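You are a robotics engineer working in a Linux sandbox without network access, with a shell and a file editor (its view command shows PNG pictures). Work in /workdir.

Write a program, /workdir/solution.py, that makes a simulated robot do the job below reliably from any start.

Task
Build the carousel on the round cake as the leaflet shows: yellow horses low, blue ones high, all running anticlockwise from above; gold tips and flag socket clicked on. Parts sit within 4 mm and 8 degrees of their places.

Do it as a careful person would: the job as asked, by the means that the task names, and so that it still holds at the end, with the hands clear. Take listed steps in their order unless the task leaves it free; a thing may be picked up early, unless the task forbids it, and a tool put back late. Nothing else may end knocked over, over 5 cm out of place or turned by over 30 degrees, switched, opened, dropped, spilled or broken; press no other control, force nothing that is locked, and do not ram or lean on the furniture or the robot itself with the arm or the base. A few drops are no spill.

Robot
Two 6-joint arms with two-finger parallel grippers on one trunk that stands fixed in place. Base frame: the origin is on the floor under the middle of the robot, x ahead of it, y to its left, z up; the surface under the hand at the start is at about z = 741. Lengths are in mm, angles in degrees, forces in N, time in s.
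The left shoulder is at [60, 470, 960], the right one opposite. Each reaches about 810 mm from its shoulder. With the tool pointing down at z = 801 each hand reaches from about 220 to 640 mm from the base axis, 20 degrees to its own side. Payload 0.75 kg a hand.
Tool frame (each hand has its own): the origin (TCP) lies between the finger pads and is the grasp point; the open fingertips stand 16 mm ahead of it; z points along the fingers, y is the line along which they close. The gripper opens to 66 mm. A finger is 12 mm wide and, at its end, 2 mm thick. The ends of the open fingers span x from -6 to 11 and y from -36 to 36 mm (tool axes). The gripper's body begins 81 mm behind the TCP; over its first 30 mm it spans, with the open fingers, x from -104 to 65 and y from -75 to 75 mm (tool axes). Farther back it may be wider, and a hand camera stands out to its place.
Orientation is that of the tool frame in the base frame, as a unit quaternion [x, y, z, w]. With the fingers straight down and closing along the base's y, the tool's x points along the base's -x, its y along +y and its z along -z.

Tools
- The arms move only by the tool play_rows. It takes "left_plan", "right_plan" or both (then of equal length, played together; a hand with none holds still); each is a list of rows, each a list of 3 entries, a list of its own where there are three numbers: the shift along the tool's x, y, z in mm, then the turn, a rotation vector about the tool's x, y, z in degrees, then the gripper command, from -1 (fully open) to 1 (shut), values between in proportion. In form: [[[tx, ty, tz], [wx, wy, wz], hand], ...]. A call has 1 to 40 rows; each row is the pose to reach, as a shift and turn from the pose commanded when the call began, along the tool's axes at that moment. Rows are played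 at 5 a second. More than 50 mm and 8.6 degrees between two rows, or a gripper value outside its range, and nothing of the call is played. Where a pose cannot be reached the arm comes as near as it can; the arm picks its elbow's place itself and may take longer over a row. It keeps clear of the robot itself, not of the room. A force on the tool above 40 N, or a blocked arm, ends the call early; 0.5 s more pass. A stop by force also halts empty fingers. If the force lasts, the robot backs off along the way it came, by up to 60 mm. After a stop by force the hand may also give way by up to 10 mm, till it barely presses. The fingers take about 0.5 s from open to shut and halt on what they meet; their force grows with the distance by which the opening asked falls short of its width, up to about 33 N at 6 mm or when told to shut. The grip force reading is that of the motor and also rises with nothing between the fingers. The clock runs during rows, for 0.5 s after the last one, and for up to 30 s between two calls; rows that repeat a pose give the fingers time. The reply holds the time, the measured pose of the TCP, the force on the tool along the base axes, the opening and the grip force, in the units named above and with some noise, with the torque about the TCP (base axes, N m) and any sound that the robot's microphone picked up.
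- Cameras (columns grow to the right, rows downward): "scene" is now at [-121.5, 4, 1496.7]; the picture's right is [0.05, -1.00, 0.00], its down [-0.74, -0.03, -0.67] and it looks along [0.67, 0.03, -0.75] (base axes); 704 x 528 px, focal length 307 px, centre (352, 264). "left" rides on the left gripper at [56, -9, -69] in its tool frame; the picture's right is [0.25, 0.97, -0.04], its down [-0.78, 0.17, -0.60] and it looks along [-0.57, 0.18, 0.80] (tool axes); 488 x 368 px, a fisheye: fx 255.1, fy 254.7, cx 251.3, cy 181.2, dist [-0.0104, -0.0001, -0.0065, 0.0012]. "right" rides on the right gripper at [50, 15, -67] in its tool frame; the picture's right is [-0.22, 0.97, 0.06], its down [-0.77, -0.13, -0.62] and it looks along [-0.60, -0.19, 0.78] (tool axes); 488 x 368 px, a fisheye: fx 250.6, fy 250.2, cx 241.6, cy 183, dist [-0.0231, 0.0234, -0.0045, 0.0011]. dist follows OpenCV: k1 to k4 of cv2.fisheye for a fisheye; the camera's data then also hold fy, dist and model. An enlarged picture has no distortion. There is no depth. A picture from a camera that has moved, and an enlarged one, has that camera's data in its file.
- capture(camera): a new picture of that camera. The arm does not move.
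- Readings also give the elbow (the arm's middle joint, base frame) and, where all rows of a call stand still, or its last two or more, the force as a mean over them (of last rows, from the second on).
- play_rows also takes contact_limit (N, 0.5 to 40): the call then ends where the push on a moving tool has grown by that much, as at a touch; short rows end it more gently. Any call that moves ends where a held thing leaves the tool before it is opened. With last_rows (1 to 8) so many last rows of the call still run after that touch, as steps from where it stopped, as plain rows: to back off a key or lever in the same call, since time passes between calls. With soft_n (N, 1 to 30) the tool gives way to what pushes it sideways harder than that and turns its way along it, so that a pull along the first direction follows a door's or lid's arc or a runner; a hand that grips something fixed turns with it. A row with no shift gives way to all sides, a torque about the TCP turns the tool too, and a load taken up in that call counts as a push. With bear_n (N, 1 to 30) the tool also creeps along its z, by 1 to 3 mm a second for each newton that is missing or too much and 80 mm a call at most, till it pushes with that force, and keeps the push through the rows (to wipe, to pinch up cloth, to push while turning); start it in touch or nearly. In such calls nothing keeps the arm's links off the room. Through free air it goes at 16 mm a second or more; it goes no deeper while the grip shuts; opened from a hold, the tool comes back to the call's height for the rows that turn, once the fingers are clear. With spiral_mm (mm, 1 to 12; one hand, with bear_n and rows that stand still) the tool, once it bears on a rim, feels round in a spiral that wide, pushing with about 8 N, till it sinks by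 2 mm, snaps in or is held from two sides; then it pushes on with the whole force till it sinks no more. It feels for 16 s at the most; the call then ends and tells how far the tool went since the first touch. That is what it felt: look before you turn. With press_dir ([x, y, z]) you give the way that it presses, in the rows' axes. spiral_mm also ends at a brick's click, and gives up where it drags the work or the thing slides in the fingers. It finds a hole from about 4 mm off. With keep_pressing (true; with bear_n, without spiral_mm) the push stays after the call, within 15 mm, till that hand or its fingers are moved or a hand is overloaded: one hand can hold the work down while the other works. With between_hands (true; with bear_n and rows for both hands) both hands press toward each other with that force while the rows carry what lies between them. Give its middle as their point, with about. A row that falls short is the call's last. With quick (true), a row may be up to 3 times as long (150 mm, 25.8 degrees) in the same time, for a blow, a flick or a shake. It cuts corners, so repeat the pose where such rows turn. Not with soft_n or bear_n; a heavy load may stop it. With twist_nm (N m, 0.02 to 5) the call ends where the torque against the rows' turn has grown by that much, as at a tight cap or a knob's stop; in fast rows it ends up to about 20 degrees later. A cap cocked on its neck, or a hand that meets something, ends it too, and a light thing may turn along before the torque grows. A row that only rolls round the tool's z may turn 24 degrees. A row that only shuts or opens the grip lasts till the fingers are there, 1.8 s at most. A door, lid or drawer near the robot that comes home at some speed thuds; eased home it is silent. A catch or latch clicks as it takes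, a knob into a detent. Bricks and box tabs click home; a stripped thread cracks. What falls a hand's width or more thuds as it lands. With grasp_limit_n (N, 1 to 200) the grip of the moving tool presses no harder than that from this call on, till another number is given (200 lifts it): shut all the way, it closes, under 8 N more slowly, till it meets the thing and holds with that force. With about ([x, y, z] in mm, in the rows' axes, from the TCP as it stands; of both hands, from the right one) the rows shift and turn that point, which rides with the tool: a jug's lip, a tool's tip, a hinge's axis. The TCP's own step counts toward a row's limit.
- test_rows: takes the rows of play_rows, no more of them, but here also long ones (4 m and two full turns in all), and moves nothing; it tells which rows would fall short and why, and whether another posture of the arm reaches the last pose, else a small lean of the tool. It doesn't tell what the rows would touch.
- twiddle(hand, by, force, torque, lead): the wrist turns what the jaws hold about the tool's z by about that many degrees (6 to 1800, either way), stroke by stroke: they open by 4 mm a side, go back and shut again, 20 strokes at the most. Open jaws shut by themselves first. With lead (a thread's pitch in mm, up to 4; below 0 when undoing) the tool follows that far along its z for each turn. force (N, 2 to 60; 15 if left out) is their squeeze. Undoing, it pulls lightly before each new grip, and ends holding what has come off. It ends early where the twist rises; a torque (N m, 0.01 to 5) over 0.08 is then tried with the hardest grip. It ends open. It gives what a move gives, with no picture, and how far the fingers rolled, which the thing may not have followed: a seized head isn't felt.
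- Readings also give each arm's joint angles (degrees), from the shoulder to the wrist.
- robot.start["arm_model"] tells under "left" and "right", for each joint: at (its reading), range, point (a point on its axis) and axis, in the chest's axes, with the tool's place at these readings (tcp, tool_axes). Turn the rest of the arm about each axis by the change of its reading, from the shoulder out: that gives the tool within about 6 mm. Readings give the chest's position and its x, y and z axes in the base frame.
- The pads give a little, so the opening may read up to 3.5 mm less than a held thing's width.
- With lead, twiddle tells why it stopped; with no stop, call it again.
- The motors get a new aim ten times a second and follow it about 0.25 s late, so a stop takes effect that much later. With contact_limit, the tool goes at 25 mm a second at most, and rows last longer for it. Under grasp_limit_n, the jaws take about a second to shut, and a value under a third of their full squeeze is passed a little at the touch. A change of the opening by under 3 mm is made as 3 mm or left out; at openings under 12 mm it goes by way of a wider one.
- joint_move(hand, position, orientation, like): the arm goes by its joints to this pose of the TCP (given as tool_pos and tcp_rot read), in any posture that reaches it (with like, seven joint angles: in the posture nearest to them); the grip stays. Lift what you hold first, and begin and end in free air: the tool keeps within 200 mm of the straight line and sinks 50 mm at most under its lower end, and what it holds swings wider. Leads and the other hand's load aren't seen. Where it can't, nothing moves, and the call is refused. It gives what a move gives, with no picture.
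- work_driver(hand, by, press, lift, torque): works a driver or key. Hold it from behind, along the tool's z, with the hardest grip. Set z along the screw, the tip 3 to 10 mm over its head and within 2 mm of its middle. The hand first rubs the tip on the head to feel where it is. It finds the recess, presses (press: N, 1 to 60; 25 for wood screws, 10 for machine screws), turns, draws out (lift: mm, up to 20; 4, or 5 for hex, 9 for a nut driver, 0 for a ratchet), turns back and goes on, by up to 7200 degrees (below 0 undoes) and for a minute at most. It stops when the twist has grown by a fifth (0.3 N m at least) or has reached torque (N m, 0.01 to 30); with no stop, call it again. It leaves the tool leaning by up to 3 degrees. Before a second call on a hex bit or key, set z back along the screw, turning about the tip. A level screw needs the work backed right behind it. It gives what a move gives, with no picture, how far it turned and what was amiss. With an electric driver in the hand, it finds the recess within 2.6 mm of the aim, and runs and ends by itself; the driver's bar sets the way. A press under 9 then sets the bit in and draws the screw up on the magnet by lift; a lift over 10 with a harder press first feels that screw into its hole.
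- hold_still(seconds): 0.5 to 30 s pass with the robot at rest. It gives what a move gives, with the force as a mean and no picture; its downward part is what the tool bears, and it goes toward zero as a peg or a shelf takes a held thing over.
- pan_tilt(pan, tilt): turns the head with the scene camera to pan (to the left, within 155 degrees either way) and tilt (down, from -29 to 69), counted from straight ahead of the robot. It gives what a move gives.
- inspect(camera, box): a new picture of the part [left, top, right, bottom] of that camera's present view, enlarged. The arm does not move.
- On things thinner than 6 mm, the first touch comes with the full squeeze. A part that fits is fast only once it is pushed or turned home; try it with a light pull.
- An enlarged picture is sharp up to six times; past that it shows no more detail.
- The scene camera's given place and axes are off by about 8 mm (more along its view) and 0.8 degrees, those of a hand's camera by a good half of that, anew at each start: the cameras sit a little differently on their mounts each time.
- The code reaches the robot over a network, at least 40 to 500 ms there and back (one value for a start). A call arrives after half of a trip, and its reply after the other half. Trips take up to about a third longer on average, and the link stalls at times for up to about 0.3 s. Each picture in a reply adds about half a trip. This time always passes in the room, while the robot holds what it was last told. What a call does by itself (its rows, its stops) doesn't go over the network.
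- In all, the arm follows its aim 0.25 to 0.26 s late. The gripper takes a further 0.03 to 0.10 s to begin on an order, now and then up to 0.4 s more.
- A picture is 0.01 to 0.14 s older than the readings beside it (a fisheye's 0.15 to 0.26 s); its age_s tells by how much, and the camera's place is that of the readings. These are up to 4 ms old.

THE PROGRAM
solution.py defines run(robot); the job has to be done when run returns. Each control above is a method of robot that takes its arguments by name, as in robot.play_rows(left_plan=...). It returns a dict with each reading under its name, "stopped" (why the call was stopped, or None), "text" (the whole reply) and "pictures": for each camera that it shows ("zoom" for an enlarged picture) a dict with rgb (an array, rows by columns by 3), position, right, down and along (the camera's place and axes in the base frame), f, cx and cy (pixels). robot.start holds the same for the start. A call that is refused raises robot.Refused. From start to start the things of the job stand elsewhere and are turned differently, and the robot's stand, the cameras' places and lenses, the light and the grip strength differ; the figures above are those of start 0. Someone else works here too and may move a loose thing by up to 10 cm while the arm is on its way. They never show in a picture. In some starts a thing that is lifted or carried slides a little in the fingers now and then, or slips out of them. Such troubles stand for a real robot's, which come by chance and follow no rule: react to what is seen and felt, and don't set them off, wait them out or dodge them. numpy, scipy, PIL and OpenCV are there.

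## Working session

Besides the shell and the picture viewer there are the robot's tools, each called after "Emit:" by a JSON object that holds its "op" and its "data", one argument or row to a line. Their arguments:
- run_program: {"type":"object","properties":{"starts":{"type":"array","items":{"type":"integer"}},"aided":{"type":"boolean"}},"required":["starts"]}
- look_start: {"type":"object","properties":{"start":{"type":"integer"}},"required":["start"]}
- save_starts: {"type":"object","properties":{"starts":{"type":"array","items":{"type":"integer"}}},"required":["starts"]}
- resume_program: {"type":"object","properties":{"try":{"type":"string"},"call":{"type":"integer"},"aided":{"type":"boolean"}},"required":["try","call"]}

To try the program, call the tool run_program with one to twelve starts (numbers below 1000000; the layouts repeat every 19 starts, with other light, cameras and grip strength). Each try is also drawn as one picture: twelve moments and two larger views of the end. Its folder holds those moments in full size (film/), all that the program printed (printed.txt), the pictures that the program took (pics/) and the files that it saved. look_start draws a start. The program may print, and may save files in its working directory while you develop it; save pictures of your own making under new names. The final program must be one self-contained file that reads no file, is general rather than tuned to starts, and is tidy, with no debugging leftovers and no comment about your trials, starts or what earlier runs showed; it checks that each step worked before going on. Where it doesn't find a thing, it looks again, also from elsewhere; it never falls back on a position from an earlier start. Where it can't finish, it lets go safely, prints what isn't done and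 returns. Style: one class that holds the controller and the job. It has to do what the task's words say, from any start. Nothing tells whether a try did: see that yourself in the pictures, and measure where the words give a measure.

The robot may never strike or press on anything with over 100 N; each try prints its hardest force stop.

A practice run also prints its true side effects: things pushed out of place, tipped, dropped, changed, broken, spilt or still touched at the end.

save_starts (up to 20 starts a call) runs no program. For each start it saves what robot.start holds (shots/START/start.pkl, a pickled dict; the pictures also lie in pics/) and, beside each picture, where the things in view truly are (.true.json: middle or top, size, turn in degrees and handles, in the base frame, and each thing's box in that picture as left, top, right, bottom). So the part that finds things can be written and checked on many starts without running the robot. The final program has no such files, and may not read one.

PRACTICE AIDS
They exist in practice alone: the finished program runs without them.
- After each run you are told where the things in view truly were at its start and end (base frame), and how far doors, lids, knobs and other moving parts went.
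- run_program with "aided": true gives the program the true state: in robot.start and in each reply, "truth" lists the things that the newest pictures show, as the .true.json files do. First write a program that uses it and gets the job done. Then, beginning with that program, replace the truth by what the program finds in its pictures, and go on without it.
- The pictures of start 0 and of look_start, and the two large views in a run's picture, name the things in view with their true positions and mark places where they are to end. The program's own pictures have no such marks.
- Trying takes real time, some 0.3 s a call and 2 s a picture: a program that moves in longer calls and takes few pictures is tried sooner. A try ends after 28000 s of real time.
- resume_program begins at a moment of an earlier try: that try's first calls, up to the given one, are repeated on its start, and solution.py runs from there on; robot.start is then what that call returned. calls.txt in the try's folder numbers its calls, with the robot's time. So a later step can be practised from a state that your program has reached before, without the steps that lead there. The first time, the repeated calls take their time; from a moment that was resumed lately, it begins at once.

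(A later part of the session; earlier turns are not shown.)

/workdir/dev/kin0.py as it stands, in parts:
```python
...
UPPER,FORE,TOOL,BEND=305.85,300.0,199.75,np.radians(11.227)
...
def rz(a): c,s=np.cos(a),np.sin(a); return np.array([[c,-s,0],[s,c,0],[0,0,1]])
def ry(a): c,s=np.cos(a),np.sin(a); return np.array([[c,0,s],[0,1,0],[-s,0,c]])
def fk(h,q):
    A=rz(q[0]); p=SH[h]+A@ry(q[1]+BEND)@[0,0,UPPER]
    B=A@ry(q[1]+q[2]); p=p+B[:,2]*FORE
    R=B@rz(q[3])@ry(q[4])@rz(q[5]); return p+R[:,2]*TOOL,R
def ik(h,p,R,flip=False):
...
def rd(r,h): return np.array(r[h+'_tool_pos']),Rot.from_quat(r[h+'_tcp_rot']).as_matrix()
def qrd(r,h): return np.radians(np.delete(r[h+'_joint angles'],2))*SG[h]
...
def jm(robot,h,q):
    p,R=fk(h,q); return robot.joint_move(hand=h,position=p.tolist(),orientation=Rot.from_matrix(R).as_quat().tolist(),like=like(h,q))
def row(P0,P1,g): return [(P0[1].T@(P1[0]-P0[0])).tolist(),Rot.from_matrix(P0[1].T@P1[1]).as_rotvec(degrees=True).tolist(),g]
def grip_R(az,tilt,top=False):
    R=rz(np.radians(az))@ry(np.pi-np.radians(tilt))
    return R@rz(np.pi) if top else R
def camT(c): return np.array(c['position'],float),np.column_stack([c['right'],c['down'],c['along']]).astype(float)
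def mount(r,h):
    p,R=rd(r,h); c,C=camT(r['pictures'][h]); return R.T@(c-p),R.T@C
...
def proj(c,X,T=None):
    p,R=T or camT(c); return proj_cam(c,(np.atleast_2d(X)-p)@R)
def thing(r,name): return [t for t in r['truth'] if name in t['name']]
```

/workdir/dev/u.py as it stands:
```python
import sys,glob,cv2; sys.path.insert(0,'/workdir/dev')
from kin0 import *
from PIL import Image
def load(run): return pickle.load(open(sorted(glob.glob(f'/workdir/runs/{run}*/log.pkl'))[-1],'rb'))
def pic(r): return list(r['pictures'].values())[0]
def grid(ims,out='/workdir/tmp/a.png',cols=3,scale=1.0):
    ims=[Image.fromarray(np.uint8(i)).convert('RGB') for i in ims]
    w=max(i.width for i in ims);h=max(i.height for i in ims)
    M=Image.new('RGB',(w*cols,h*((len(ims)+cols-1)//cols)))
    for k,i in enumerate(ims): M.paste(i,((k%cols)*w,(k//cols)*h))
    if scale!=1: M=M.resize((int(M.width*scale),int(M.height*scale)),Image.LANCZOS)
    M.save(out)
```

View /workdir/tmp/a.png

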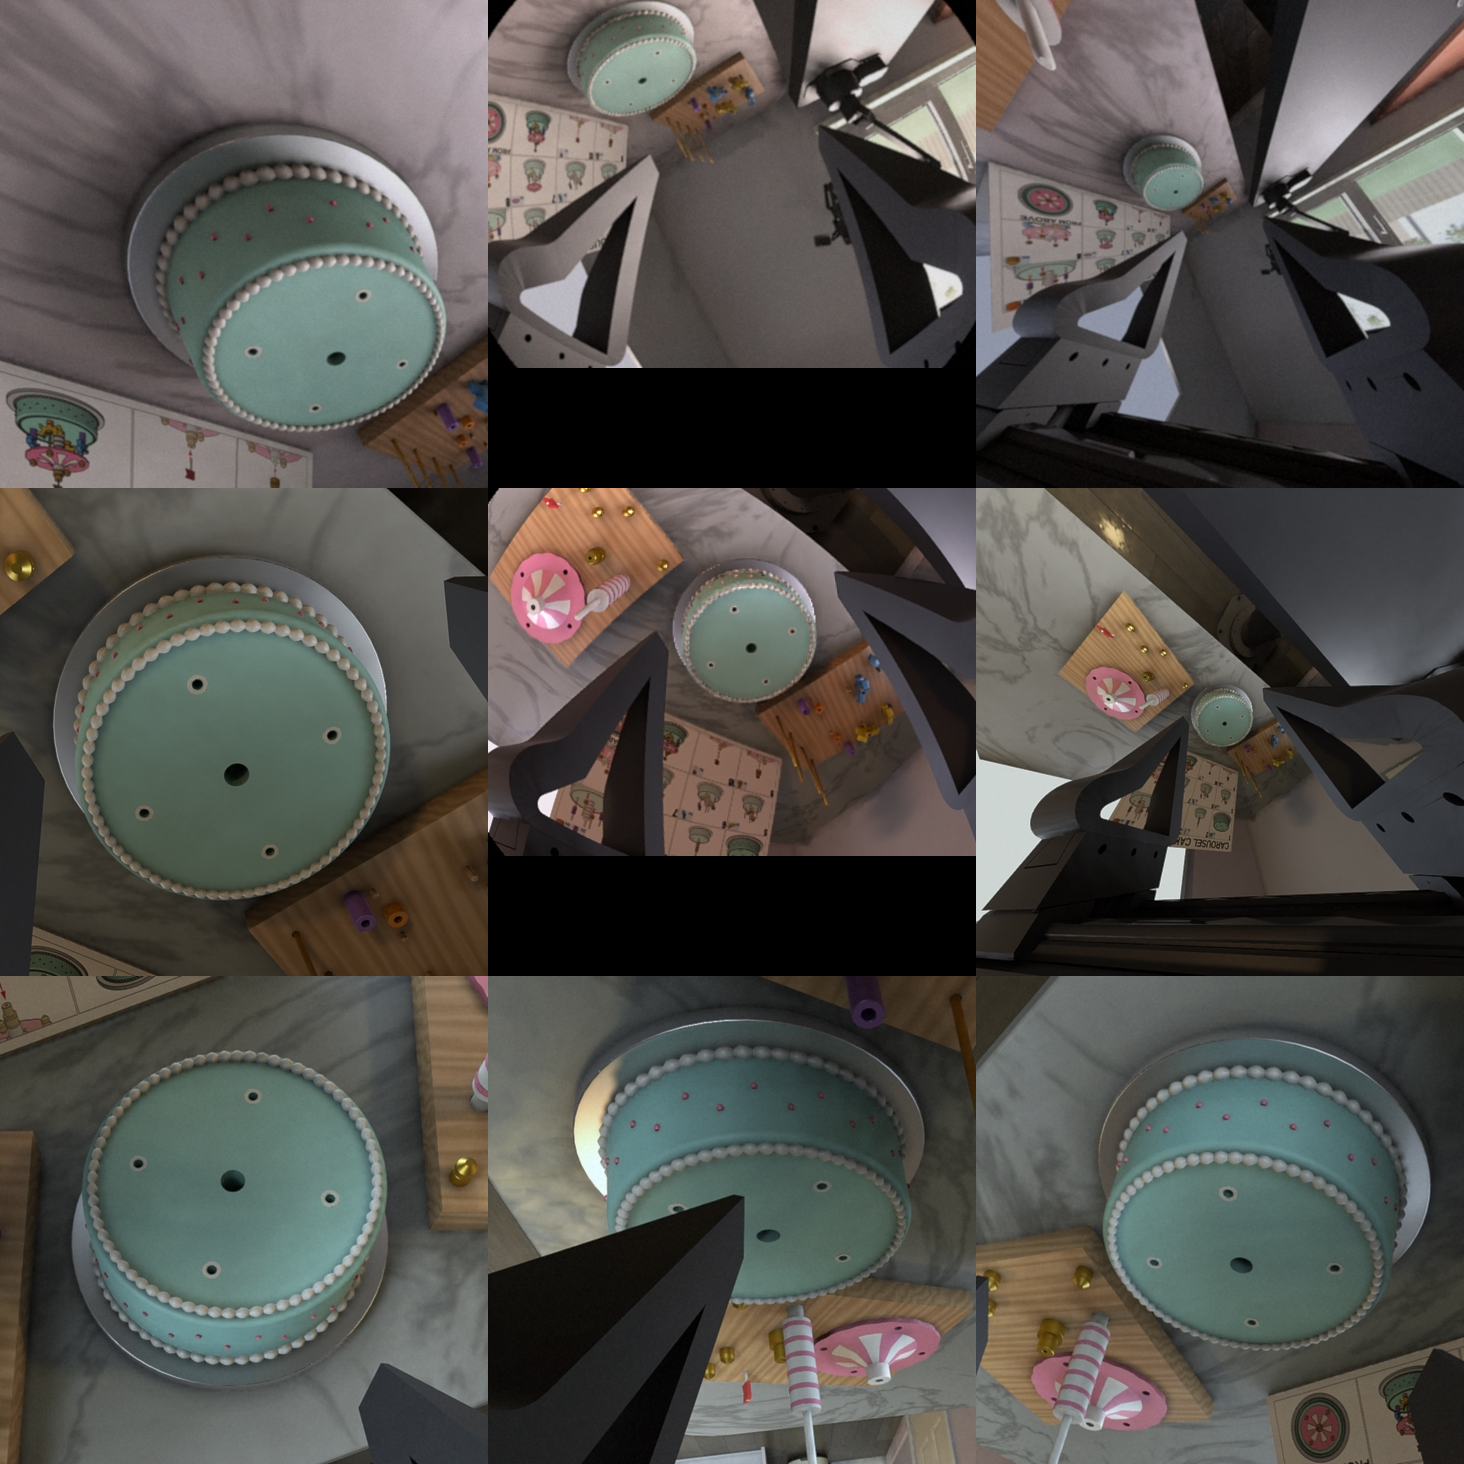

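```bash
cd /workdir/dev; cat > c1.py <<'EOF'
from u import *
from scipy import ndimage as ni
from scipy.optimize import least_squares
import itertools
def feats(rgb):
    im=cv2.GaussianBlur(rgb.astype(np.float32),(0,0),0.8)+3
    g=np.log(im[...,1]/im[...,0]); b=np.log(im[...,1]/im[...,2])
    m0=(g>0.10)&(b>-0.25)
    lab,n=ni.label(ni.binary_opening(m0,iterations=3)); 
    if n==0: return [],[],[]
    big=lab==1+np.argmax(np.bincount(lab.ravel())[1:]); g0=np.median(g[big])
    m=(g>g0-0.13)&(b>-0.3)
    lab,n=ni.label(m); ar=np.bincount(lab.ravel()); ar[0]=0; m=ar[lab]>1500
    F=ni.binary_fill_holes(m); lab,n=ni.label(F&~m)
    rings,dots=[],[]
    L=np.log(im.mean(2)); bg=cv2.medianBlur(np.uint8(L*45),41)/45.
    for i,sl in enumerate(ni.find_objects(lab)):
        mm=lab==i+1; a=mm.sum()
        if a<6 or a>2500: continue
        yy,xx=np.nonzero(mm); ev=np.linalg.eigvalsh(np.cov(xx,yy))
        if ev[1]>12*ev[0]: continue
        md=ni.binary_dilation(mm,iterations=2); out=ni.binary_dilation(md,iterations=2)&~md
        gb=np.median(g[out])
        if g[mm].min()<gb-0.42:
            w=np.clip(gb-g-0.1,0,0.4)*md; dots.append(ni.center_of_mass(w)[::-1])
        elif a>25 and (L-bg)[mm].min()<-0.35: rings.append((xx.mean(),yy.mean()))
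    lab,n=ni.label((L-bg<-0.3)&F); cs=[]
    for i in range(n):
        mm=lab==i+1
        if mm.sum()>40: cs.append(ni.center_of_mass(mm)[::-1])
    return np.array(rings),np.array(dots),np.array(cs)
def pert(T,x): return T[0]+x[:3],Rot.from_rotvec(x[3:6]).as_matrix()@T[1]
out={}
for s in ['005_start0','005_start1']:
    L=load(s); ck=thing(L[0][1],'cake')[0]; sc=ck['size'][0]/240
    C=np.r_[ck['centre'][:2],ck['foot_top_z'][1]-5]; yaw=np.radians(ck['yaw'])
    views=[]; D=[]
    for i,(t,r,k) in enumerate(L):
        if t!='zoom': continue
        c=pic(r); R,Dt,Cs=feats(c['rgb'])
        if len(R)<4: continue
        best=None
        H=C+62*sc*np.array([[np.cos(a),np.sin(a),0] for a in yaw+np.pi/4+np.arange(4)*np.pi/2])
        u=proj(c,H)
        for pm in itertools.permutations(range(len(R)),4):
            d=R[list(pm)]-u; e=np.abs(d-d.mean(0)).max()
            if best is None or e<best[0]: best=(e,R[list(pm)])
        if best[0]>22: print('bad',best[0]);continue
        f=lambda x:np.r_[(proj(c,H,pert(camT(c),x))-best[1]).ravel()/.3,x[:3]/15]
        so=least_squares(f,np.zeros(6)); T=pert(camT(c),so.x)
        uc=proj(c,C,T)[0]; j=np.argmin(np.linalg.norm(Cs-uc,axis=1))
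        dd=[]
        for d in Dt:
            v=T[1]@np.r_[(d-[c['cx'],c['cy']])/c['f'],1]; o=T[0]-C
            a,b,cc=v[:2]@v[:2],o[:2]@v[:2],o[:2]@o[:2]-(101*sc)**2
            if b*b-a*cc<0: continue
            X=o+v*(-b-np.sqrt(b*b-a*cc))/a
            cosv=-(X[:2]@v[:2])/np.linalg.norm(X[:2])/np.linalg.norm(v)
            if cosv>.3 and -60<X[2]<-10: D.append([np.degrees(np.arctan2(X[1],X[0])-yaw)%360,X[2]/sc]); dd.append((d,D[-1]))
        views.append(dict(c={k:v for k,v in c.items() if k!='rgb'},T=T,holes=best[1],centre=Cs[j],dots=dd,h=k['h'],r=L[i-1][1],qc=L[i-1][2]['q'],prev=[x for x in L[:i-1] if x[0] in('jm','start')][-1][1]))
        print(k['h'],so.x[:3],np.degrees(so.x[3:]),round(so.cost,1),Cs[j]-uc,len(dd))
    out[s]=(ck,views)
    D=np.array(D); im=np.full((300,1440,3),255,np.uint8)
    for a,z in D: cv2.circle(im,(int(a*4),int(-z*4)),1,(0,0,0),-1)
    out[s+'im']=im
grid([out['005_start0im'],out['005_start1im']],cols=1)
pickle.dump(out,open('../tmp/c1.pkl','wb'))
EOF
python3 c1.py | awk 'NR%2==0'
```

```text
right [  0.02  13.42 -10.3 ] [-1.08 -0.89 -0.54] 0.7 [ 0.11 -0.28] 8
right [ 1.11 12.49 -8.77] [ 0.62 -0.39 -0.15] 0.5 [0.06 0.35] 6
right [ 6.83 14.96 -7.04] [-0.66 -0.8  -0.38] 0.8 [ 0.27 -0.32] 10
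right [  7.15   7.1  -14.  ] [ 0.03 -1.16 -1.05] 0.7 [ 0.45 -0.49] 9
right [ -5.85  14.34 -11.93] [-1.07 -0.32  0.87] 0.9 [0.02 0.28] 0
right [ -0.29  18.86 -14.63] [-2.01  0.1   0.65] 1.3 [-0.14  0.3 ] 10
right [ -5.84  17.51 -15.25] [-1.32  0.46  0.04] 1.3 [0.16 0.23] 8
right [  0.17   8.43 -10.76] [ 0.64 -0.36  0.05] 0.4 [-0.31  0.33] 0
right [  3.88  15.4  -10.34] [-1.62 -1.26 -1.03] 0.8 [ 0.03 -0.26] 10
right [  0.61  21.37 -10.2 ] [-1.03  0.59 -0.13] 1.6 [ 0.25 -0.14] 11
left [  3.86  -5.98 -15.15] [0.79 0.09 1.26] 0.6 [-0.06 -0.35] 0
left [ 14.79  -2.03 -11.24] [-1.16 -0.44  0.76] 0.8 [-0.12  0.42] 7
left [  3.35  -4.4  -12.4 ] [1.12 0.4  0.43] 0.4 [-0.14 -0.41] 0
left [  6.28 -12.2  -15.45] [0.26 0.23 0.06] 1.0 [-0.26  0.36] 7
left [  5.4  -13.29 -11.48] [-0.23  0.62 -0.44] 0.8 [0.34 0.4 ] 6
left [  4.64 -12.4  -11.63] [0.26 0.88 0.84] 0.8 [-0.18 -0.43] 9
left [  0.31 -11.9  -12.18] [0.44 0.92 0.57] 0.7 [-0.49 -0.32] 7
left [  1.01   0.31 -14.74] [ 0.24 -0.15  0.53] 0.5 [ 0.02 -0.23] 0
left [ -1.37  -7.99 -15.93] [0.78 0.04 1.38] 0.7 [-0.17 -0.31] 5
left [  2.41  -4.81 -15.72] [0.24 0.05 0.98] 0.6 [-0.19 -0.03] 0
left [  3.92 -18.34 -10.49] [ 0.1   1.08 -0.02] 1.0 [-0.5  -0.16] 9
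left [ 11.12  -9.81 -11.09] [ 0.04  0.92 -0.49] 0.8 [-0.01 -0.52] 9
right [  8.51   4.33 -12.44] [1.31 0.75 0.03] 0.6 [-0.1  -0.34] 0
right [ 9.37  7.64 -6.12] [ 0.91 -0.3  -1.28] 0.5 [-0.27 -0.18] 10
right [ -4.46   6.56 -11.88] [ 1.58  0.09 -0.4 ] 0.5 [ 0.21 -0.19] 0
right [12.39 -0.67 -9.05] [0.15 1.66 0.45] 0.6 [-0.01 -0.36] 7
right [ -0.85   2.04 -12.72] [ 1.33 -1.25 -1.72] 0.4 [-0.23  0.31] 8
right [  4.67  -0.58 -12.74] [ 1.58  0.55 -1.24] 0.5 [-0.07  0.35] 4
bad 52.907842206059854
right [ 6.17 13.73 -4.06] [ 0.85 -1.59 -1.65] 0.6 [-0.14 -0.27] 8
right [ 4.65 10.43 -8.58] [ 1.29  0.   -0.69] 0.5 [-0.01 -0.43] 6
right [11.95  3.46 -7.3 ] [ 0.26  1.01 -0.37] 0.5 [-0.09 -0.37] 7
left [12.94 -5.89 -1.27] [-3.35 -0.37  0.11] 0.5 [ 0.24 -0.61] 11
left [ 8.02 -8.07 -4.62] [-3.54 -0.43  0.09] 0.3 [ 0.37 -0.61] 10
left [  9.77   4.47 -10.93] [-0.48  4.26  0.02] 0.6 [-0.05  0.32] 4
left [10.3  -6.92 -2.39] [-3.15 -1.09  0.3 ] 0.4 [ 0.4  -0.45] 10
left [ 5.8   7.63 -4.99] [-1.98  2.63  0.99] 0.4 [-0.25  0.39] 0
left [7.68 3.66 0.93] [-1.87 -2.42  1.68] 0.2 [0.19 0.59] 10
left [  8.12   3.94 -11.02] [-0.5   3.23  0.7 ] 0.5 [-0.48  0.19] 5
left [ 0.89 -5.03 -8.21] [-4.29  1.76 -1.61] 0.2 [-0.38 -0.02] 6
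left [ 6.68 -0.9  -2.18] [-3.75  2.39 -1.06] 0.2 [ 0.35 -0.42] 7
left [ 7.73  0.75 -2.37] [-2.27  2.16 -0.71] 0.2 [ 0.12 -0.37] 7
left [12.1  -9.33 -1.79] [-2.65 -2.45  0.83] 0.6 [ 0.18 -0.46] 10
```

View /workdir/tmp/a.png

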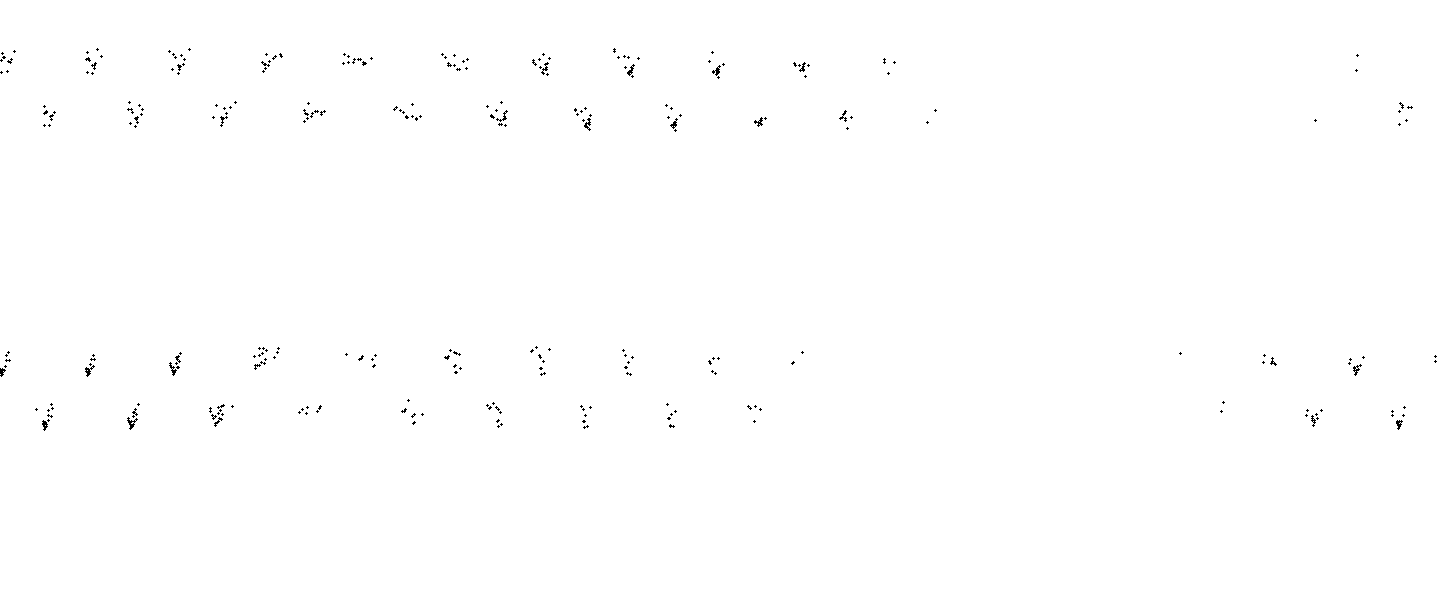

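```bash
cd /workdir/dev; cat > c2.py <<'EOF'
from u import *
from scipy.optimize import least_squares
out=pickle.load(open('../tmp/c1.pkl','rb'))
def pert(T,x): return T[0]+x[:3],Rot.from_rotvec(x[3:6]).as_matrix()@T[1]
def model(v,m):
    P=[[m[0]*np.cos(a),m[0]*np.sin(a),0] for a in np.pi/4+np.arange(4)*np.pi/2]+[[0,0,m[4]]]
    U=list(v['holes'])+[v['centre']]
    for d,(a,z) in v['dots']:
        k=round(a/11.25); a=np.radians(k*11.25); P.append([m[1]*np.cos(a),m[1]*np.sin(a),m[2+k%2]]);U.append(d)
    return np.array(P),np.array(U)
res={}
for s in ['005_start0','005_start1']:
    ck,views=out[s]; views=[v for v in views if len(v['dots'])>=4]; sc=ck['size'][0]/240
    C=np.r_[ck['centre'][:2],ck['foot_top_z'][1]-5]; Y=rz(np.radians(ck['yaw']))
    def f(x):
        m=np.r_[65,x[:4]]; o=[]
        for i,v in enumerate(views):
            P,U=model(v,m); o.append((proj(v['c'],C+sc*P@Y.T,pert(v['T'],x[5+6*i:]))-U-.5).ravel())
        return np.concatenate(o)
    so=least_squares(f,np.r_[104,-20,-33,0,0,np.zeros(6*len(views))],loss='soft_l1',f_scale=.4,x_scale='jac')
    print(s,so.x[:4],np.median(abs(so.fun)),len(views))
    for i,v in enumerate(views): v['T']=pert(v['T'],so.x[5+6*i:])
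    res[s]=(ck,views,np.r_[65,so.x[:4]],C,Y,sc)
pickle.dump(res,open('../tmp/c2.pkl','wb'))
EOF
python3 c2.py
cat > c3.py <<'EOF'
from u import *
from scipy.optimize import least_squares
res=pickle.load(open('../tmp/c2.pkl','rb'))
exec(open('c2.py').read().split('res={}')[0])
def grav(q):
    A=np.eye(3); e=ry(q[1]+BEND)@[0,0,UPPER]; B=ry(q[1]+q[2]); w=e+B[:,2]*FORE
    W=B@rz(q[3]); R=W@ry(q[4])@rz(q[5])
    ms=[(0.8,e*.65),(0.75,e+B[:,2]*190),(0.7,w+R@[-20,0,90])]
    def t(o,ax,k): return sum(m*9.81e-3*np.cross(p-o,[0,0,-1])@ax for m,p in ms[k:])
    return np.array([0,t(0*e,A[1],0),t(e,A[1],1),t(w,B[:,2],2),t(w,W[:,1],2),t(w,R[:,2],2)])
for s in res:
    ck,views,m,C,Y,sc=res[s]; L=load(s); S=L[0][1]
    for mode in ['off','flex','back','dir']:
        def pose(v,x):
            h=v['h']; a=x[5:35] if h=='left' else x[35:65]
            q=(qrd(v['r'],h)+ik(h,*rd(v['r'],h)))/2; g=v.setdefault('g',None)
            if g is None: g=v['g']=grav(q)
            dr=np.sign(q-qrd(v['prev'],h))
            p,R=fk(h,q+np.radians(a[:6]+a[12:18]*g+a[18:24]*np.tanh(g/.05)+a[24:30]*dr)); mp,mR=mount(S,h)
            # zoom orientation relative to the tool reading
            Z=rd(v['r'],h)[1].T@camT(v['c'])[1]
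            R=R@fk(h,q)[1].T@rd(v['r'],h)[1]
            return p+R@(mp+a[6:9]),R@Rot.from_rotvec(a[9:12],degrees=True).as_matrix()@Z
        sig=np.r_[[3]*6,[4]*3,[.5]*3,[1 if mode!='off' else 1e-3]*6,[.5 if mode in('back','dir') else 1e-3]*6,[.5 if mode=='dir' else 1e-3]*6]
        def f(x,full=False):
            o=[]
            for v in views:
                p,R=pose(v,x); Rz=rz(np.radians(x[3]))
                pt=C+x[:3]+(1+x[4]/100)*Rz@(v['T'][0]-C); Rt=Rz@v['T'][1]
                # error of the cake centre as seen from the camera, plus rotation
                Cw=C+x[:3]; e=p+R@Rt.T@(Cw-pt)-Cw
                o.append(np.r_[e,Rot.from_matrix(Rt@R.T).as_rotvec(degrees=True)*5])
            if full: return np.array(o)/[1,1,1,5,5,5]
            return np.r_[np.concatenate(o),x[5:35]/sig,x[35:]/sig,x[:3]/(0.5,0.5,3),x[3]/.4]
        so=least_squares(f,np.zeros(65))
        x=so.x; print(s,mode,round(so.cost,1),'rms',np.sqrt((f(x,True)**2).mean(0)),'cake',x[:5])
        for a in (x[5:35],x[35:]): print('   ',a[:6],a[6:12],*([a[12:18]] if mode!='off' else []),*([a[18:24]] if mode in('back','dir') else []),*([a[24:]] if mode=='dir' else []))
EOF
python3 c3.py
```

```text
005_start0 [102.55 -22.01 -36.    -0.29] 0.06726536915576276 33
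005_start1 [102.53 -22.17 -36.15  -0.39] 0.06270547616193767 32
005_start0 off 220.9 rms [1.6  1.45 1.27 0.27 0.26 0.37] cake [ 0.36  0.52  1.48  0.33 -1.09]
    [-0.05  0.3  -0.51  0.32  0.53 -1.06] [-0.63 -0.55  3.89  0.21  0.23 -0.03]
    [ 0.64  0.36 -0.75 -1.53  0.18  1.02] [ 0.52 -0.07  1.58  0.36  0.07  0.01]
005_start0 flex 214.4 rms [1.6  1.43 1.32 0.26 0.24 0.37] cake [ 0.14  0.19  0.77  0.29 -1.11]
    [-0.09  0.29 -0.39  0.31  0.54 -1.08] [-0.69 -0.54  4.58  0.22  0.22 -0.03] [-0.    0.   -0.04  0.18  0.17  0.15]
    [ 0.62  0.02 -2.08 -1.51  0.15  1.07] [ 0.14 -0.08  2.31  0.34  0.04  0.01] [-0.    0.03  0.44  0.27 -0.23 -0.58]
005_start0 back 199.7 rms [1.58 1.42 1.23 0.24 0.23 0.35] cake [ 0.26  0.23  0.48  0.29 -1.08]
    [-0.09  0.01 -0.26  0.31  0.51 -1.07] [-0.69 -0.58  4.7   0.23  0.21 -0.03] [ 0.    0.   -0.07  0.06  0.82  0.19] [-0.    0.3  -0.01  0.06 -0.15  0.  ]
    [ 0.6  -0.12 -1.57 -1.57  0.09  1.05] [ 0.03 -0.07  2.56  0.31  0.02  0.01] [-0.    0.05  0.32 -0.46  0.61 -0.11] [ 0.   -0.   -0.04  0.26 -0.19 -0.11]
005_start0 dir 82.0 rms [1.12 0.87 0.66 0.15 0.16 0.2 ] cake [ 0.61  0.23 -0.1   0.3  -1.36]
    [-0.06  0.33 -0.32  0.35  0.38 -1.  ] [-0.93 -0.55  5.55  0.21  0.33 -0.02] [-0.    0.   -0.04 -0.36  0.26  0.1 ] [ 0.    0.01 -0.01  0.07 -0.05 -0.  ] [-0.13 -0.05 -0.05 -0.22 -0.05 -0.29]
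    [ 0.59 -0.02 -2.24 -1.68 -0.01  1.06] [-0.49 -0.04  3.67  0.3   0.1   0.02] [ 0.    0.05  0.51 -0.3   0.61 -0.01] [-0.   -0.   -0.06  0.1  -0.22 -0.09] [ 0.04  0.   -0.04 -0.25 -0.1  -0.26]
005_start1 off 292.7 rms [2.09 1.61 1.5  0.33 0.36 0.33] cake [ 0.3  -0.69  5.49  0.47 -2.04]
    [ 0.95 -0.43 -0.22 -3.69 -0.37  1.56] [ 1.06  0.88 -5.57 -0.22 -0.22  0.04]
    [-0.91 -0.03  0.03  1.91 -0.55 -1.13] [-3.61 -4.3  -2.44  0.46  0.29  0.02]
005_start1 flex 255.4 rms [2.03 1.63 1.43 0.29 0.29 0.32] cake [ 0.18 -0.38  3.24  0.52 -2.15]
    [ 1.   -0.61 -1.07 -3.83 -0.32  1.55] [ 0.5   1.29 -3.09 -0.19 -0.29  0.02] [-0.    0.01  0.26  1.13  0.2   0.06]
    [-0.86 -0.12 -0.24  1.88 -0.67 -1.14] [-3.94 -4.46 -0.87  0.44  0.31  0.02] [-0.    0.02  0.13 -0.   -0.2  -0.79]
005_start1 back 225.1 rms [1.8  1.54 1.47 0.26 0.25 0.31] cake [ 0.08 -0.42  3.2   0.54 -2.17]
    [ 1.01 -0.7  -1.19 -3.76 -0.34  1.51] [ 0.42  1.19 -3.06 -0.19 -0.3   0.02] [-0.    0.03  0.31  2.3  -0.14 -0.19] [ 0.   -0.02 -0.03 -0.47  0.07  0.09]
    [-0.86 -0.08 -0.58  1.92 -0.7  -1.2 ] [-3.92 -4.48 -1.12  0.44  0.31  0.01] [ 0.    0.02  0.24  0.58 -0.2   0.01] [ 0.   -0.   -0.02 -0.2  -0.04 -0.26]
005_start1 dir 102.7 rms [1.13 1.   0.97 0.19 0.21 0.17] cake [ 0.23 -0.44  2.32  0.56 -2.11]
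    [ 0.93 -0.62 -0.43 -3.77 -0.63  1.61] [ 0.99  1.07 -4.   -0.15 -0.13  0.01] [-0.    0.03  0.14  1.38 -0.38  0.07] [-0.   -0.02 -0.01 -0.32  0.01  0.12] [-0.11 -0.03 -0.12 -0.29 -0.12 -0.34]
    [-0.9  -0.13  0.14  1.96 -0.73 -1.15] [-3.87 -4.34 -0.63  0.46  0.31  0.01] [-0.    0.01  0.06  0.15 -0.52  0.02] [-0.   -0.    0.   -0.1   0.06  0.12] [-0.02 -0.05 -0.08 -0.11 -0.08 -0.32]
```

```bash
cd /workdir/dev; cat > c4.py <<'EOF'
from u import *
def levers(q):
    Y=np.eye(3)[1]; e=ry(q[1]+BEND)@[0,0,1]; B=ry(q[1]+q[2]); W=B@rz(q[3]); R=W@ry(q[4])@rz(q[5])
    g=np.array([0,0,-1.]); V=[e,B[:,2],R[:,2],R[:,0]]
    ax=[np.eye(3)[2],Y,Y,B[:,2],W[:,1],R[:,2]]; k=[4,0,1,2,2,3]
    return [[np.cross(v,g)@a for v in V[k[j]:]] for j,a in enumerate(ax)]
for s in ['005_start0','005_start1']:
    L=load(s)
    for h in ['left','right']:
        J=[(qrd(r,h),k['q']) for t,r,k in L if t=='jm' and k['h']==h]
        print(s,h)
        for j in range(6):
            A=[];b=[]
            for (q0,c0),(q,c) in zip(J,J[1:]):
                if abs(q[j]-q0[j])<.03: continue
                A.append(levers(q)[j]+[-np.sign(q[j]-q0[j]),1]); b.append(np.degrees(q[j]-c[j]))
            x=np.linalg.lstsq(np.array(A),np.array(b),rcond=None)[0]
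            print('  ',j,x,'rms',np.std(np.array(A)@x-b).round(2))
EOF
python3 c4.py
```

```text
005_start0 left
   0 [0.26 0.02] rms 0.08
   1 [ 1.05  1.34  0.33 -0.07  0.56 -0.9 ] rms 0.12
   2 [ 0.85 -0.02  0.03  0.5  -0.2 ] rms 0.15
   3 [ 0.42 -0.06  0.2   0.01] rms 0.12
   4 [ 0.23 -0.04  0.09  0.03] rms 0.16
   5 [-0.07  0.35  0.05] rms 0.2
005_start0 right
   0 [ 0.3  -0.01] rms 0.1
   1 [ 0.56  2.14  0.06  0.01  0.53 -1.44] rms 0.11
   2 [0.45 0.02 0.07 0.58 0.14] rms 0.12
   3 [ 0.62 -0.06  0.25  0.08] rms 0.17
   4 [ 0.34 -0.07  0.12  0.03] rms 0.17
   5 [ 0.44  0.36 -0.03] rms 0.26
005_start1 left
   0 [ 0.26 -0.  ] rms 0.08
   1 [ 0.97  0.97  0.35 -0.1   0.49 -0.5 ] rms 0.14
   2 [0.05 0.06 0.05 0.46 0.49] rms 0.09
   3 [0.56 0.09 0.23 0.03] rms 0.17
   4 [ 0.58 -0.1   0.1  -0.04] rms 0.14
   5 [-0.14  0.34  0.07] rms 0.23
005_start1 right
   0 [ 0.19 -0.  ] rms 0.12
   1 [ 1.05 -0.47  0.37 -0.21  0.57  0.8 ] rms 0.13
   2 [ 0.96  0.11  0.08  0.54 -0.4 ] rms 0.16
   3 [ 0.65 -0.12  0.15 -0.03] rms 0.2
   4 [ 0.2  -0.11  0.14  0.  ] rms 0.14
   5 [-0.1   0.37  0.  ] rms 0.29
```

```bash
cd /workdir; cat > dev/e3.py <<'EOF'
OFF={'left':np.radians([-0.05,0.3,-0.51,0.32,0.53,-1.06]),'right':np.radians([0.64,0.36,-0.75,-1.53,0.18,1.02])}
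def run(robot):
    log=[]
    def keep(tag,r,**k):
        log.append((tag,r,k)); return r
    S=keep('start',robot.start)
    park={'left':np.radians([0,-35,110,0,100,0]),'right':np.radians([0,-35,110,0,100,0])}
    for h in park: jm(robot,h,park[h])
    last={}
    def zoom(h,P,half,tag):
        m=mount(S,h); c=S['pictures'][h]; p,R=fk(h,qrd(last[h],h)+OFF[h]); T=(p+R@m[0],R@m[1])
        u=proj(c,P,T)[0]; w=max(40,c['f']*np.arctan(half/np.linalg.norm(P-T[0])))
        b=[float(u[0]-w),float(u[1]-w),float(u[0]+w),float(u[1]+w)]
        try: r=keep(tag,robot.inspect(camera=h,box=b),h=h,box=b,rd=last[h]); return r
        except robot.Refused as e: print('refused',b,e)
    def go(h,p,R):
        q=ik(h,np.array(p,float),R)-OFF[h]; last[h]=keep('jm',jm(robot,h,q-np.radians([0,1.2,.5,0,.1,0])),q=q,h=h); return q-np.radians([0,1.2,.5,0,.1,0])
    C=np.array([489,93,800.])
    h='right'; q=go(h,[400,-50,985],grip_R(55,25))
    for d in [1]*12+[-1]*16+[1]*12:
        q1=q+np.radians(0.15)*d*np.array([1,-1,1,1,1,1])
        last[h]=keep('step',robot.play_rows(right_plan=[row(fk(h,q),fk(h,q1),-1)]*2),q=q1); q=q1
        robot.hold_still(seconds=.5)
        zoom(h,C,115,'stepz')
    go(h,[300,-300,1000],grip_R(30,20))
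    go(h,[330,-300,830],grip_R(30,25))
    for P,n in [([375,-270,775],'tips'),([425,-270,780],'socket'),([457,-354,785],'flag'),([571,-260,780],'canopy')]: zoom(h,np.array(P),95 if n=='canopy' else 35,n)
    go(h,[300,-300,825],grip_R(20,60))
    for P,n in [([375,-270,775],'tips'),([425,-270,780],'socket'),([457,-354,785],'flag'),([571,-260,780],'canopy'),([442,-189,840],'column')]: zoom(h,np.array(P),95 if n[0]=='c' else 30,n)
    go(h,[300,-350,1000],grip_R(20,60))
    h='left'
    go(h,[260,380,1000],grip_R(-10,10))
    go(h,[290,380,860],grip_R(-10,10))
    for P,n in [([337,332,788],'horse'),([318,433,788],'horse'),([456,323,782],'spacer')]: zoom(h,np.array(P),45,n)
    go(h,[240,430,850],grip_R(-10,10))
    go(h,[240,440,835],grip_R(-10,40))
    for P,n in [([318,433,788],'horse'),([337,332,788],'horse'),([456,323,782],'spacer')]: zoom(h,np.array(P),45,n)
    go(h,[240,440,950],grip_R(-10,40))
    go(h,[470,360,900],grip_R(-15,45))
    for P,n in [([537,337,885],'poletop'),([537,337,766],'polefoot')]: zoom(h,np.array(P),20,n)
    for b in ([-40,-40,60,60],[200,-80,280,0],[200,100,220,120],[200,100,300,130]):
        try: r=robot.inspect(camera=h,box=b); print(b,r['text'],r['pictures']['zoom']['f'],r['pictures']['zoom']['rgb'].shape, proj(S['pictures'][h],r['pictures']['zoom']['along'],(np.zeros(3),rd(last[h],h)[1]@mount(S,h)[1])))
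        except robot.Refused as e: print(b,e)
    go(h,[400,360,1000],grip_R(-15,45))
    pickle.dump(log,open('log.pkl','wb'))
EOF
cat dev/kin0.py dev/e3.py > solution.py
```

```text
(no output)
```

Emit:
{"op": "run_program", "data": {
  "starts": [0],
  "aided": true
}}

```text
start 0: the program crashed; ended at 112 s after 143 calls; force stops 0; side effects: none; picture: runs/006_start0/film.png
truly, at the start (base frame, mm): round mint cake middle [489.0, 93.0, 779.0], turned 83.0 degrees; striped column middle [442.0, -189.0, 836.0], turned 117.0 degrees; carousel pole middle [512.0, 506.0, 818.0], turned -80.0 degrees; short spacer middle [466.0, 427.0, 772.0], turned -29.0 degrees; sugar horse middle [395.0, 431.0, 788.0], turned 153.0 degrees; carousel pole middle [523.0, 446.0, 818.0], turned -80.0 degrees; tall spacer middle [466.0, 486.0, 782.0], turned 106.0 degrees; sugar horse middle [318.0, 433.0, 788.0], turned 75.0 degrees; carousel pole middle [533.0, 390.0, 818.0], turned -80.0 degrees; short spacer middle [442.0, 383.0, 772.0], turned 142.0 degrees; sugar horse middle [337.0, 332.0, 788.0], turned -50.0 degrees; carousel pole middle [537.0, 337.0, 818.0], turned -80.0 degrees; tall spacer middle [456.0, 323.0, 782.0], turned 118.0 degrees; sugar horse middle [395.0, 324.0, 788.0], turned -50.0 degrees; carousel canopy middle [571.0, -260.0, 786.0], turned 77.0 degrees; sugar flag middle [457.0, -354.0, 773.0], turned -85.0 degrees
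truly, at the end (base frame, mm): round mint cake middle [489.0, 93.0, 779.0], turned 83.0 degrees; striped column middle [442.0, -189.0, 836.0], turned 117.0 degrees; carousel pole middle [512.0, 506.0, 818.0], turned -80.0 degrees; short spacer middle [466.0, 427.0, 772.0], turned -29.0 degrees; sugar horse middle [395.0, 431.0, 788.0], turned 153.0 degrees; carousel pole middle [523.0, 446.0, 818.0], turned -80.0 degrees; tall spacer middle [466.0, 486.0, 782.0], turned 106.0 degrees; sugar horse middle [318.0, 433.0, 788.0], turned 75.0 degrees; carousel pole middle [533.0, 390.0, 818.0], turned -80.0 degrees; short spacer middle [442.0, 383.0, 772.0], turned 142.0 degrees; sugar horse middle [337.0, 332.0, 788.0], turned -50.0 degrees; carousel pole middle [537.0, 337.0, 818.0], turned -80.0 degrees; tall spacer middle [456.0, 323.0, 782.0], turned 118.0 degrees; sugar horse middle [395.0, 324.0, 788.0], turned -50.0 degrees; carousel canopy middle [571.0, -260.0, 786.0], turned 77.0 degrees; sugar flag middle [457.0, -354.0, 773.0], turned -85.0 degrees
Traceback (most recent call last):
  File "solution.py", line 82, in run
    go(h,[240,440,835],grip_R(-10,40))
    ~~^^^^^^^^^^^^^^^^^^^^^^^^^^^^^^^^
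  File "solution.py", line 63, in go
    q=ik(h,np.array(p,float),R)-OFF[h]; last[h]=keep('jm',jm(robot,h,q-np.radians([0,1.2,.5,0,.1,0])),q=q,h=h); return q-np.radians([0,1.2,.5,0,.1,0])
                                                          ~~^^^^^^^^^^^^^^^^^^^^^^^^^^^^^^^^^^^^^^^^^
  File "solution.py", line 29, in jm
    p,R=fk(h,q); return robot.joint_move(hand=h,position=p.tolist(),orientation=Rot.from_matrix(R).as_quat().tolist(),like=like(h,q))
                        ~~~~~~~~~~~~~~~~^^^^^^^^^^^^^^^^^^^^^^^^^^^^^^^^^^^^^^^^^^^^^^^^^^^^^^^^^^^^^^^^^^^^^^^^^^^^^^^^^^^^^^^^^^^^^
Refused: it found no way there; nothing moved
```

```bash
cd /workdir/dev; python3 -c "
from u import *
L=load('006')
P=[(t,pic(r)) for t,r,k in L if 'box' in k and t!='stepz']
print([(t,p['f']) for t,p in P])
grid([p['rgb'][::-1,::-1] for t,p in P],cols=5,scale=.72)
"
```

```text
Traceback (most recent call last):
  File "<string>", line 3, in <module>
    L=load('006')
  File "/workdir/dev/u.py", line 4, in load
    def load(run): return pickle.load(open(sorted(glob.glob(f'/workdir/runs/{run}*/log.pkl'))[-1],'rb'))
                                           ~~~~~~~~~~~~~~~~~~~~~~~~~~~~~~~~~~~~~~~~~~~~~~~~~~^^^^
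IndexError: list index out of range
```

View /workdir/tmp/a.png

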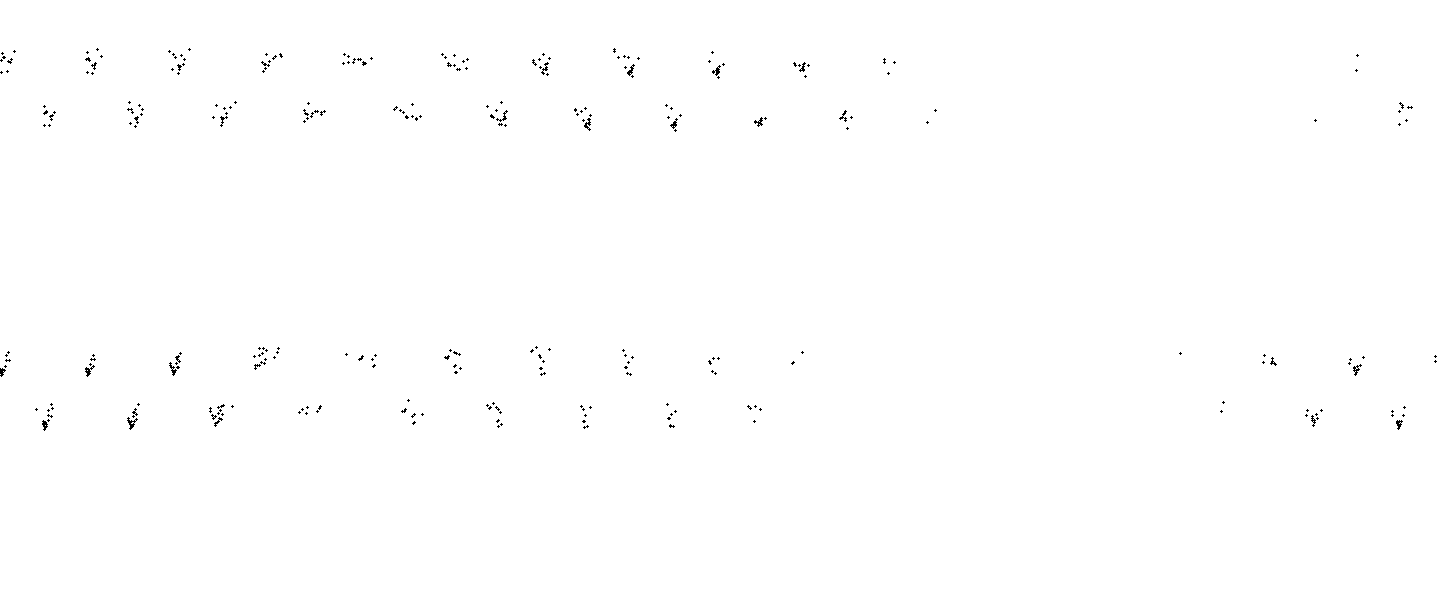

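```bash
cd /workdir; python3 - <<'EOF'
s=open('dev/e3.py').read()
s=s.replace("def run(robot):\n    log=[]","def run(robot):\n    log=[]\n    try: run2(robot,log)\n    finally: pickle.dump(log,open('log.pkl','wb'))\ndef run2(robot,log):")
s=s.replace("go(h,[240,440,835],grip_R(-10,40))","go(h,[290,270,900],grip_R(20,10));go(h,[300,290,835],grip_R(40,40))").replace("go(h,[240,440,950],grip_R(-10,40))","go(h,[300,290,950],grip_R(40,40));go(h,[420,360,950],grip_R(-15,45))")
open('dev/e3.py','w').write(s)
EOF
cat dev/kin0.py dev/e3.py > solution.py
```

```text
(no output)
```

Emit:
{"op": "run_program", "data": {
  "starts": [0],
  "aided": true
}}

```text
start 0: the program ran to its end; ended at 126 s after 157 calls; force stops 0; side effects: none; picture: runs/007_start0/film.png
truly, at the start (base frame, mm): round mint cake middle [489.0, 93.0, 779.0], turned 83.0 degrees; striped column middle [442.0, -189.0, 836.0], turned 117.0 degrees; carousel pole middle [512.0, 506.0, 818.0], turned -80.0 degrees; short spacer middle [466.0, 427.0, 772.0], turned -29.0 degrees; sugar horse middle [395.0, 431.0, 788.0], turned 153.0 degrees; carousel pole middle [523.0, 446.0, 818.0], turned -80.0 degrees; tall spacer middle [466.0, 486.0, 782.0], turned 106.0 degrees; sugar horse middle [318.0, 433.0, 788.0], turned 75.0 degrees; carousel pole middle [533.0, 390.0, 818.0], turned -80.0 degrees; short spacer middle [442.0, 383.0, 772.0], turned 142.0 degrees; sugar horse middle [337.0, 332.0, 788.0], turned -50.0 degrees; carousel pole middle [537.0, 337.0, 818.0], turned -80.0 degrees; tall spacer middle [456.0, 323.0, 782.0], turned 118.0 degrees; sugar horse middle [395.0, 324.0, 788.0], turned -50.0 degrees; carousel canopy middle [571.0, -260.0, 786.0], turned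 77.0 degrees; sugar flag middle [457.0, -354.0, 773.0], turned -85.0 degrees
truly, at the end (base frame, mm): round mint cake middle [489.0, 93.0, 779.0], turned 83.0 degrees; striped column middle [442.0, -189.0, 836.0], turned 117.0 degrees; carousel pole middle [512.0, 506.0, 818.0], turned -80.0 degrees; short spacer middle [466.0, 427.0, 772.0], turned -29.0 degrees; sugar horse middle [395.0, 431.0, 788.0], turned 153.0 degrees; carousel pole middle [523.0, 446.0, 818.0], turned -80.0 degrees; tall spacer middle [466.0, 486.0, 782.0], turned 106.0 degrees; sugar horse middle [318.0, 433.0, 788.0], turned 75.0 degrees; carousel pole middle [533.0, 390.0, 818.0], turned -80.0 degrees; short spacer middle [442.0, 383.0, 772.0], turned 142.0 degrees; sugar horse middle [337.0, 332.0, 788.0], turned -50.0 degrees; carousel pole middle [537.0, 337.0, 818.0], turned -80.0 degrees; tall spacer middle [456.0, 323.0, 782.0], turned 118.0 degrees; sugar horse middle [395.0, 324.0, 788.0], turned -50.0 degrees; carousel canopy middle [571.0, -260.0, 786.0], turned 77.0 degrees; sugar flag middle [457.0, -354.0, 773.0], turned -85.0 degrees
refused [201.8162759035815, -9.539252041989869, 281.8162759035815, 70.46074795801013] -9.539252041989869 is not a number from 0 to 368
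[-40, -40, 60, 60] -40 is not a number from 0 to 488
[200, -80, 280, 0] -80 is not a number from 0 to 368
[200, 100, 220, 120] 7.14 times; it has an f, cx and cy of its own 1820.5 (488, 488, 3) [[251.6  181.01]]
[200, 100, 300, 130] 4.64 times; it has an f, cx and cy of its own 1184.8 (488, 488, 3) [[251.6  181.01]]
```

```bash
cd /workdir/dev; python3 -c "
from u import *
L=load('007')
P=[(t,pic(r)) for t,r,k in L if 'box' in k and t!='stepz']
print([(t,p['f']) for t,p in P])
grid([p['rgb'][::-1,::-1] for t,p in P],cols=5,scale=.72)
"
```

```text
[('tips', 1009.3), ('socket', 1336.0), ('flag', 1190.6), ('canopy', 769.9), ('tips', 1088.2), ('socket', 1330.5), ('flag', 1182.0), ('canopy', 822.6), ('column', 514.2), ('horse', 824.7), ('horse', 770.5), ('spacer', 1317.9), ('horse', 1099.3), ('horse', 797.7), ('spacer', 1043.9), ('poletop', 1486.9)]
```

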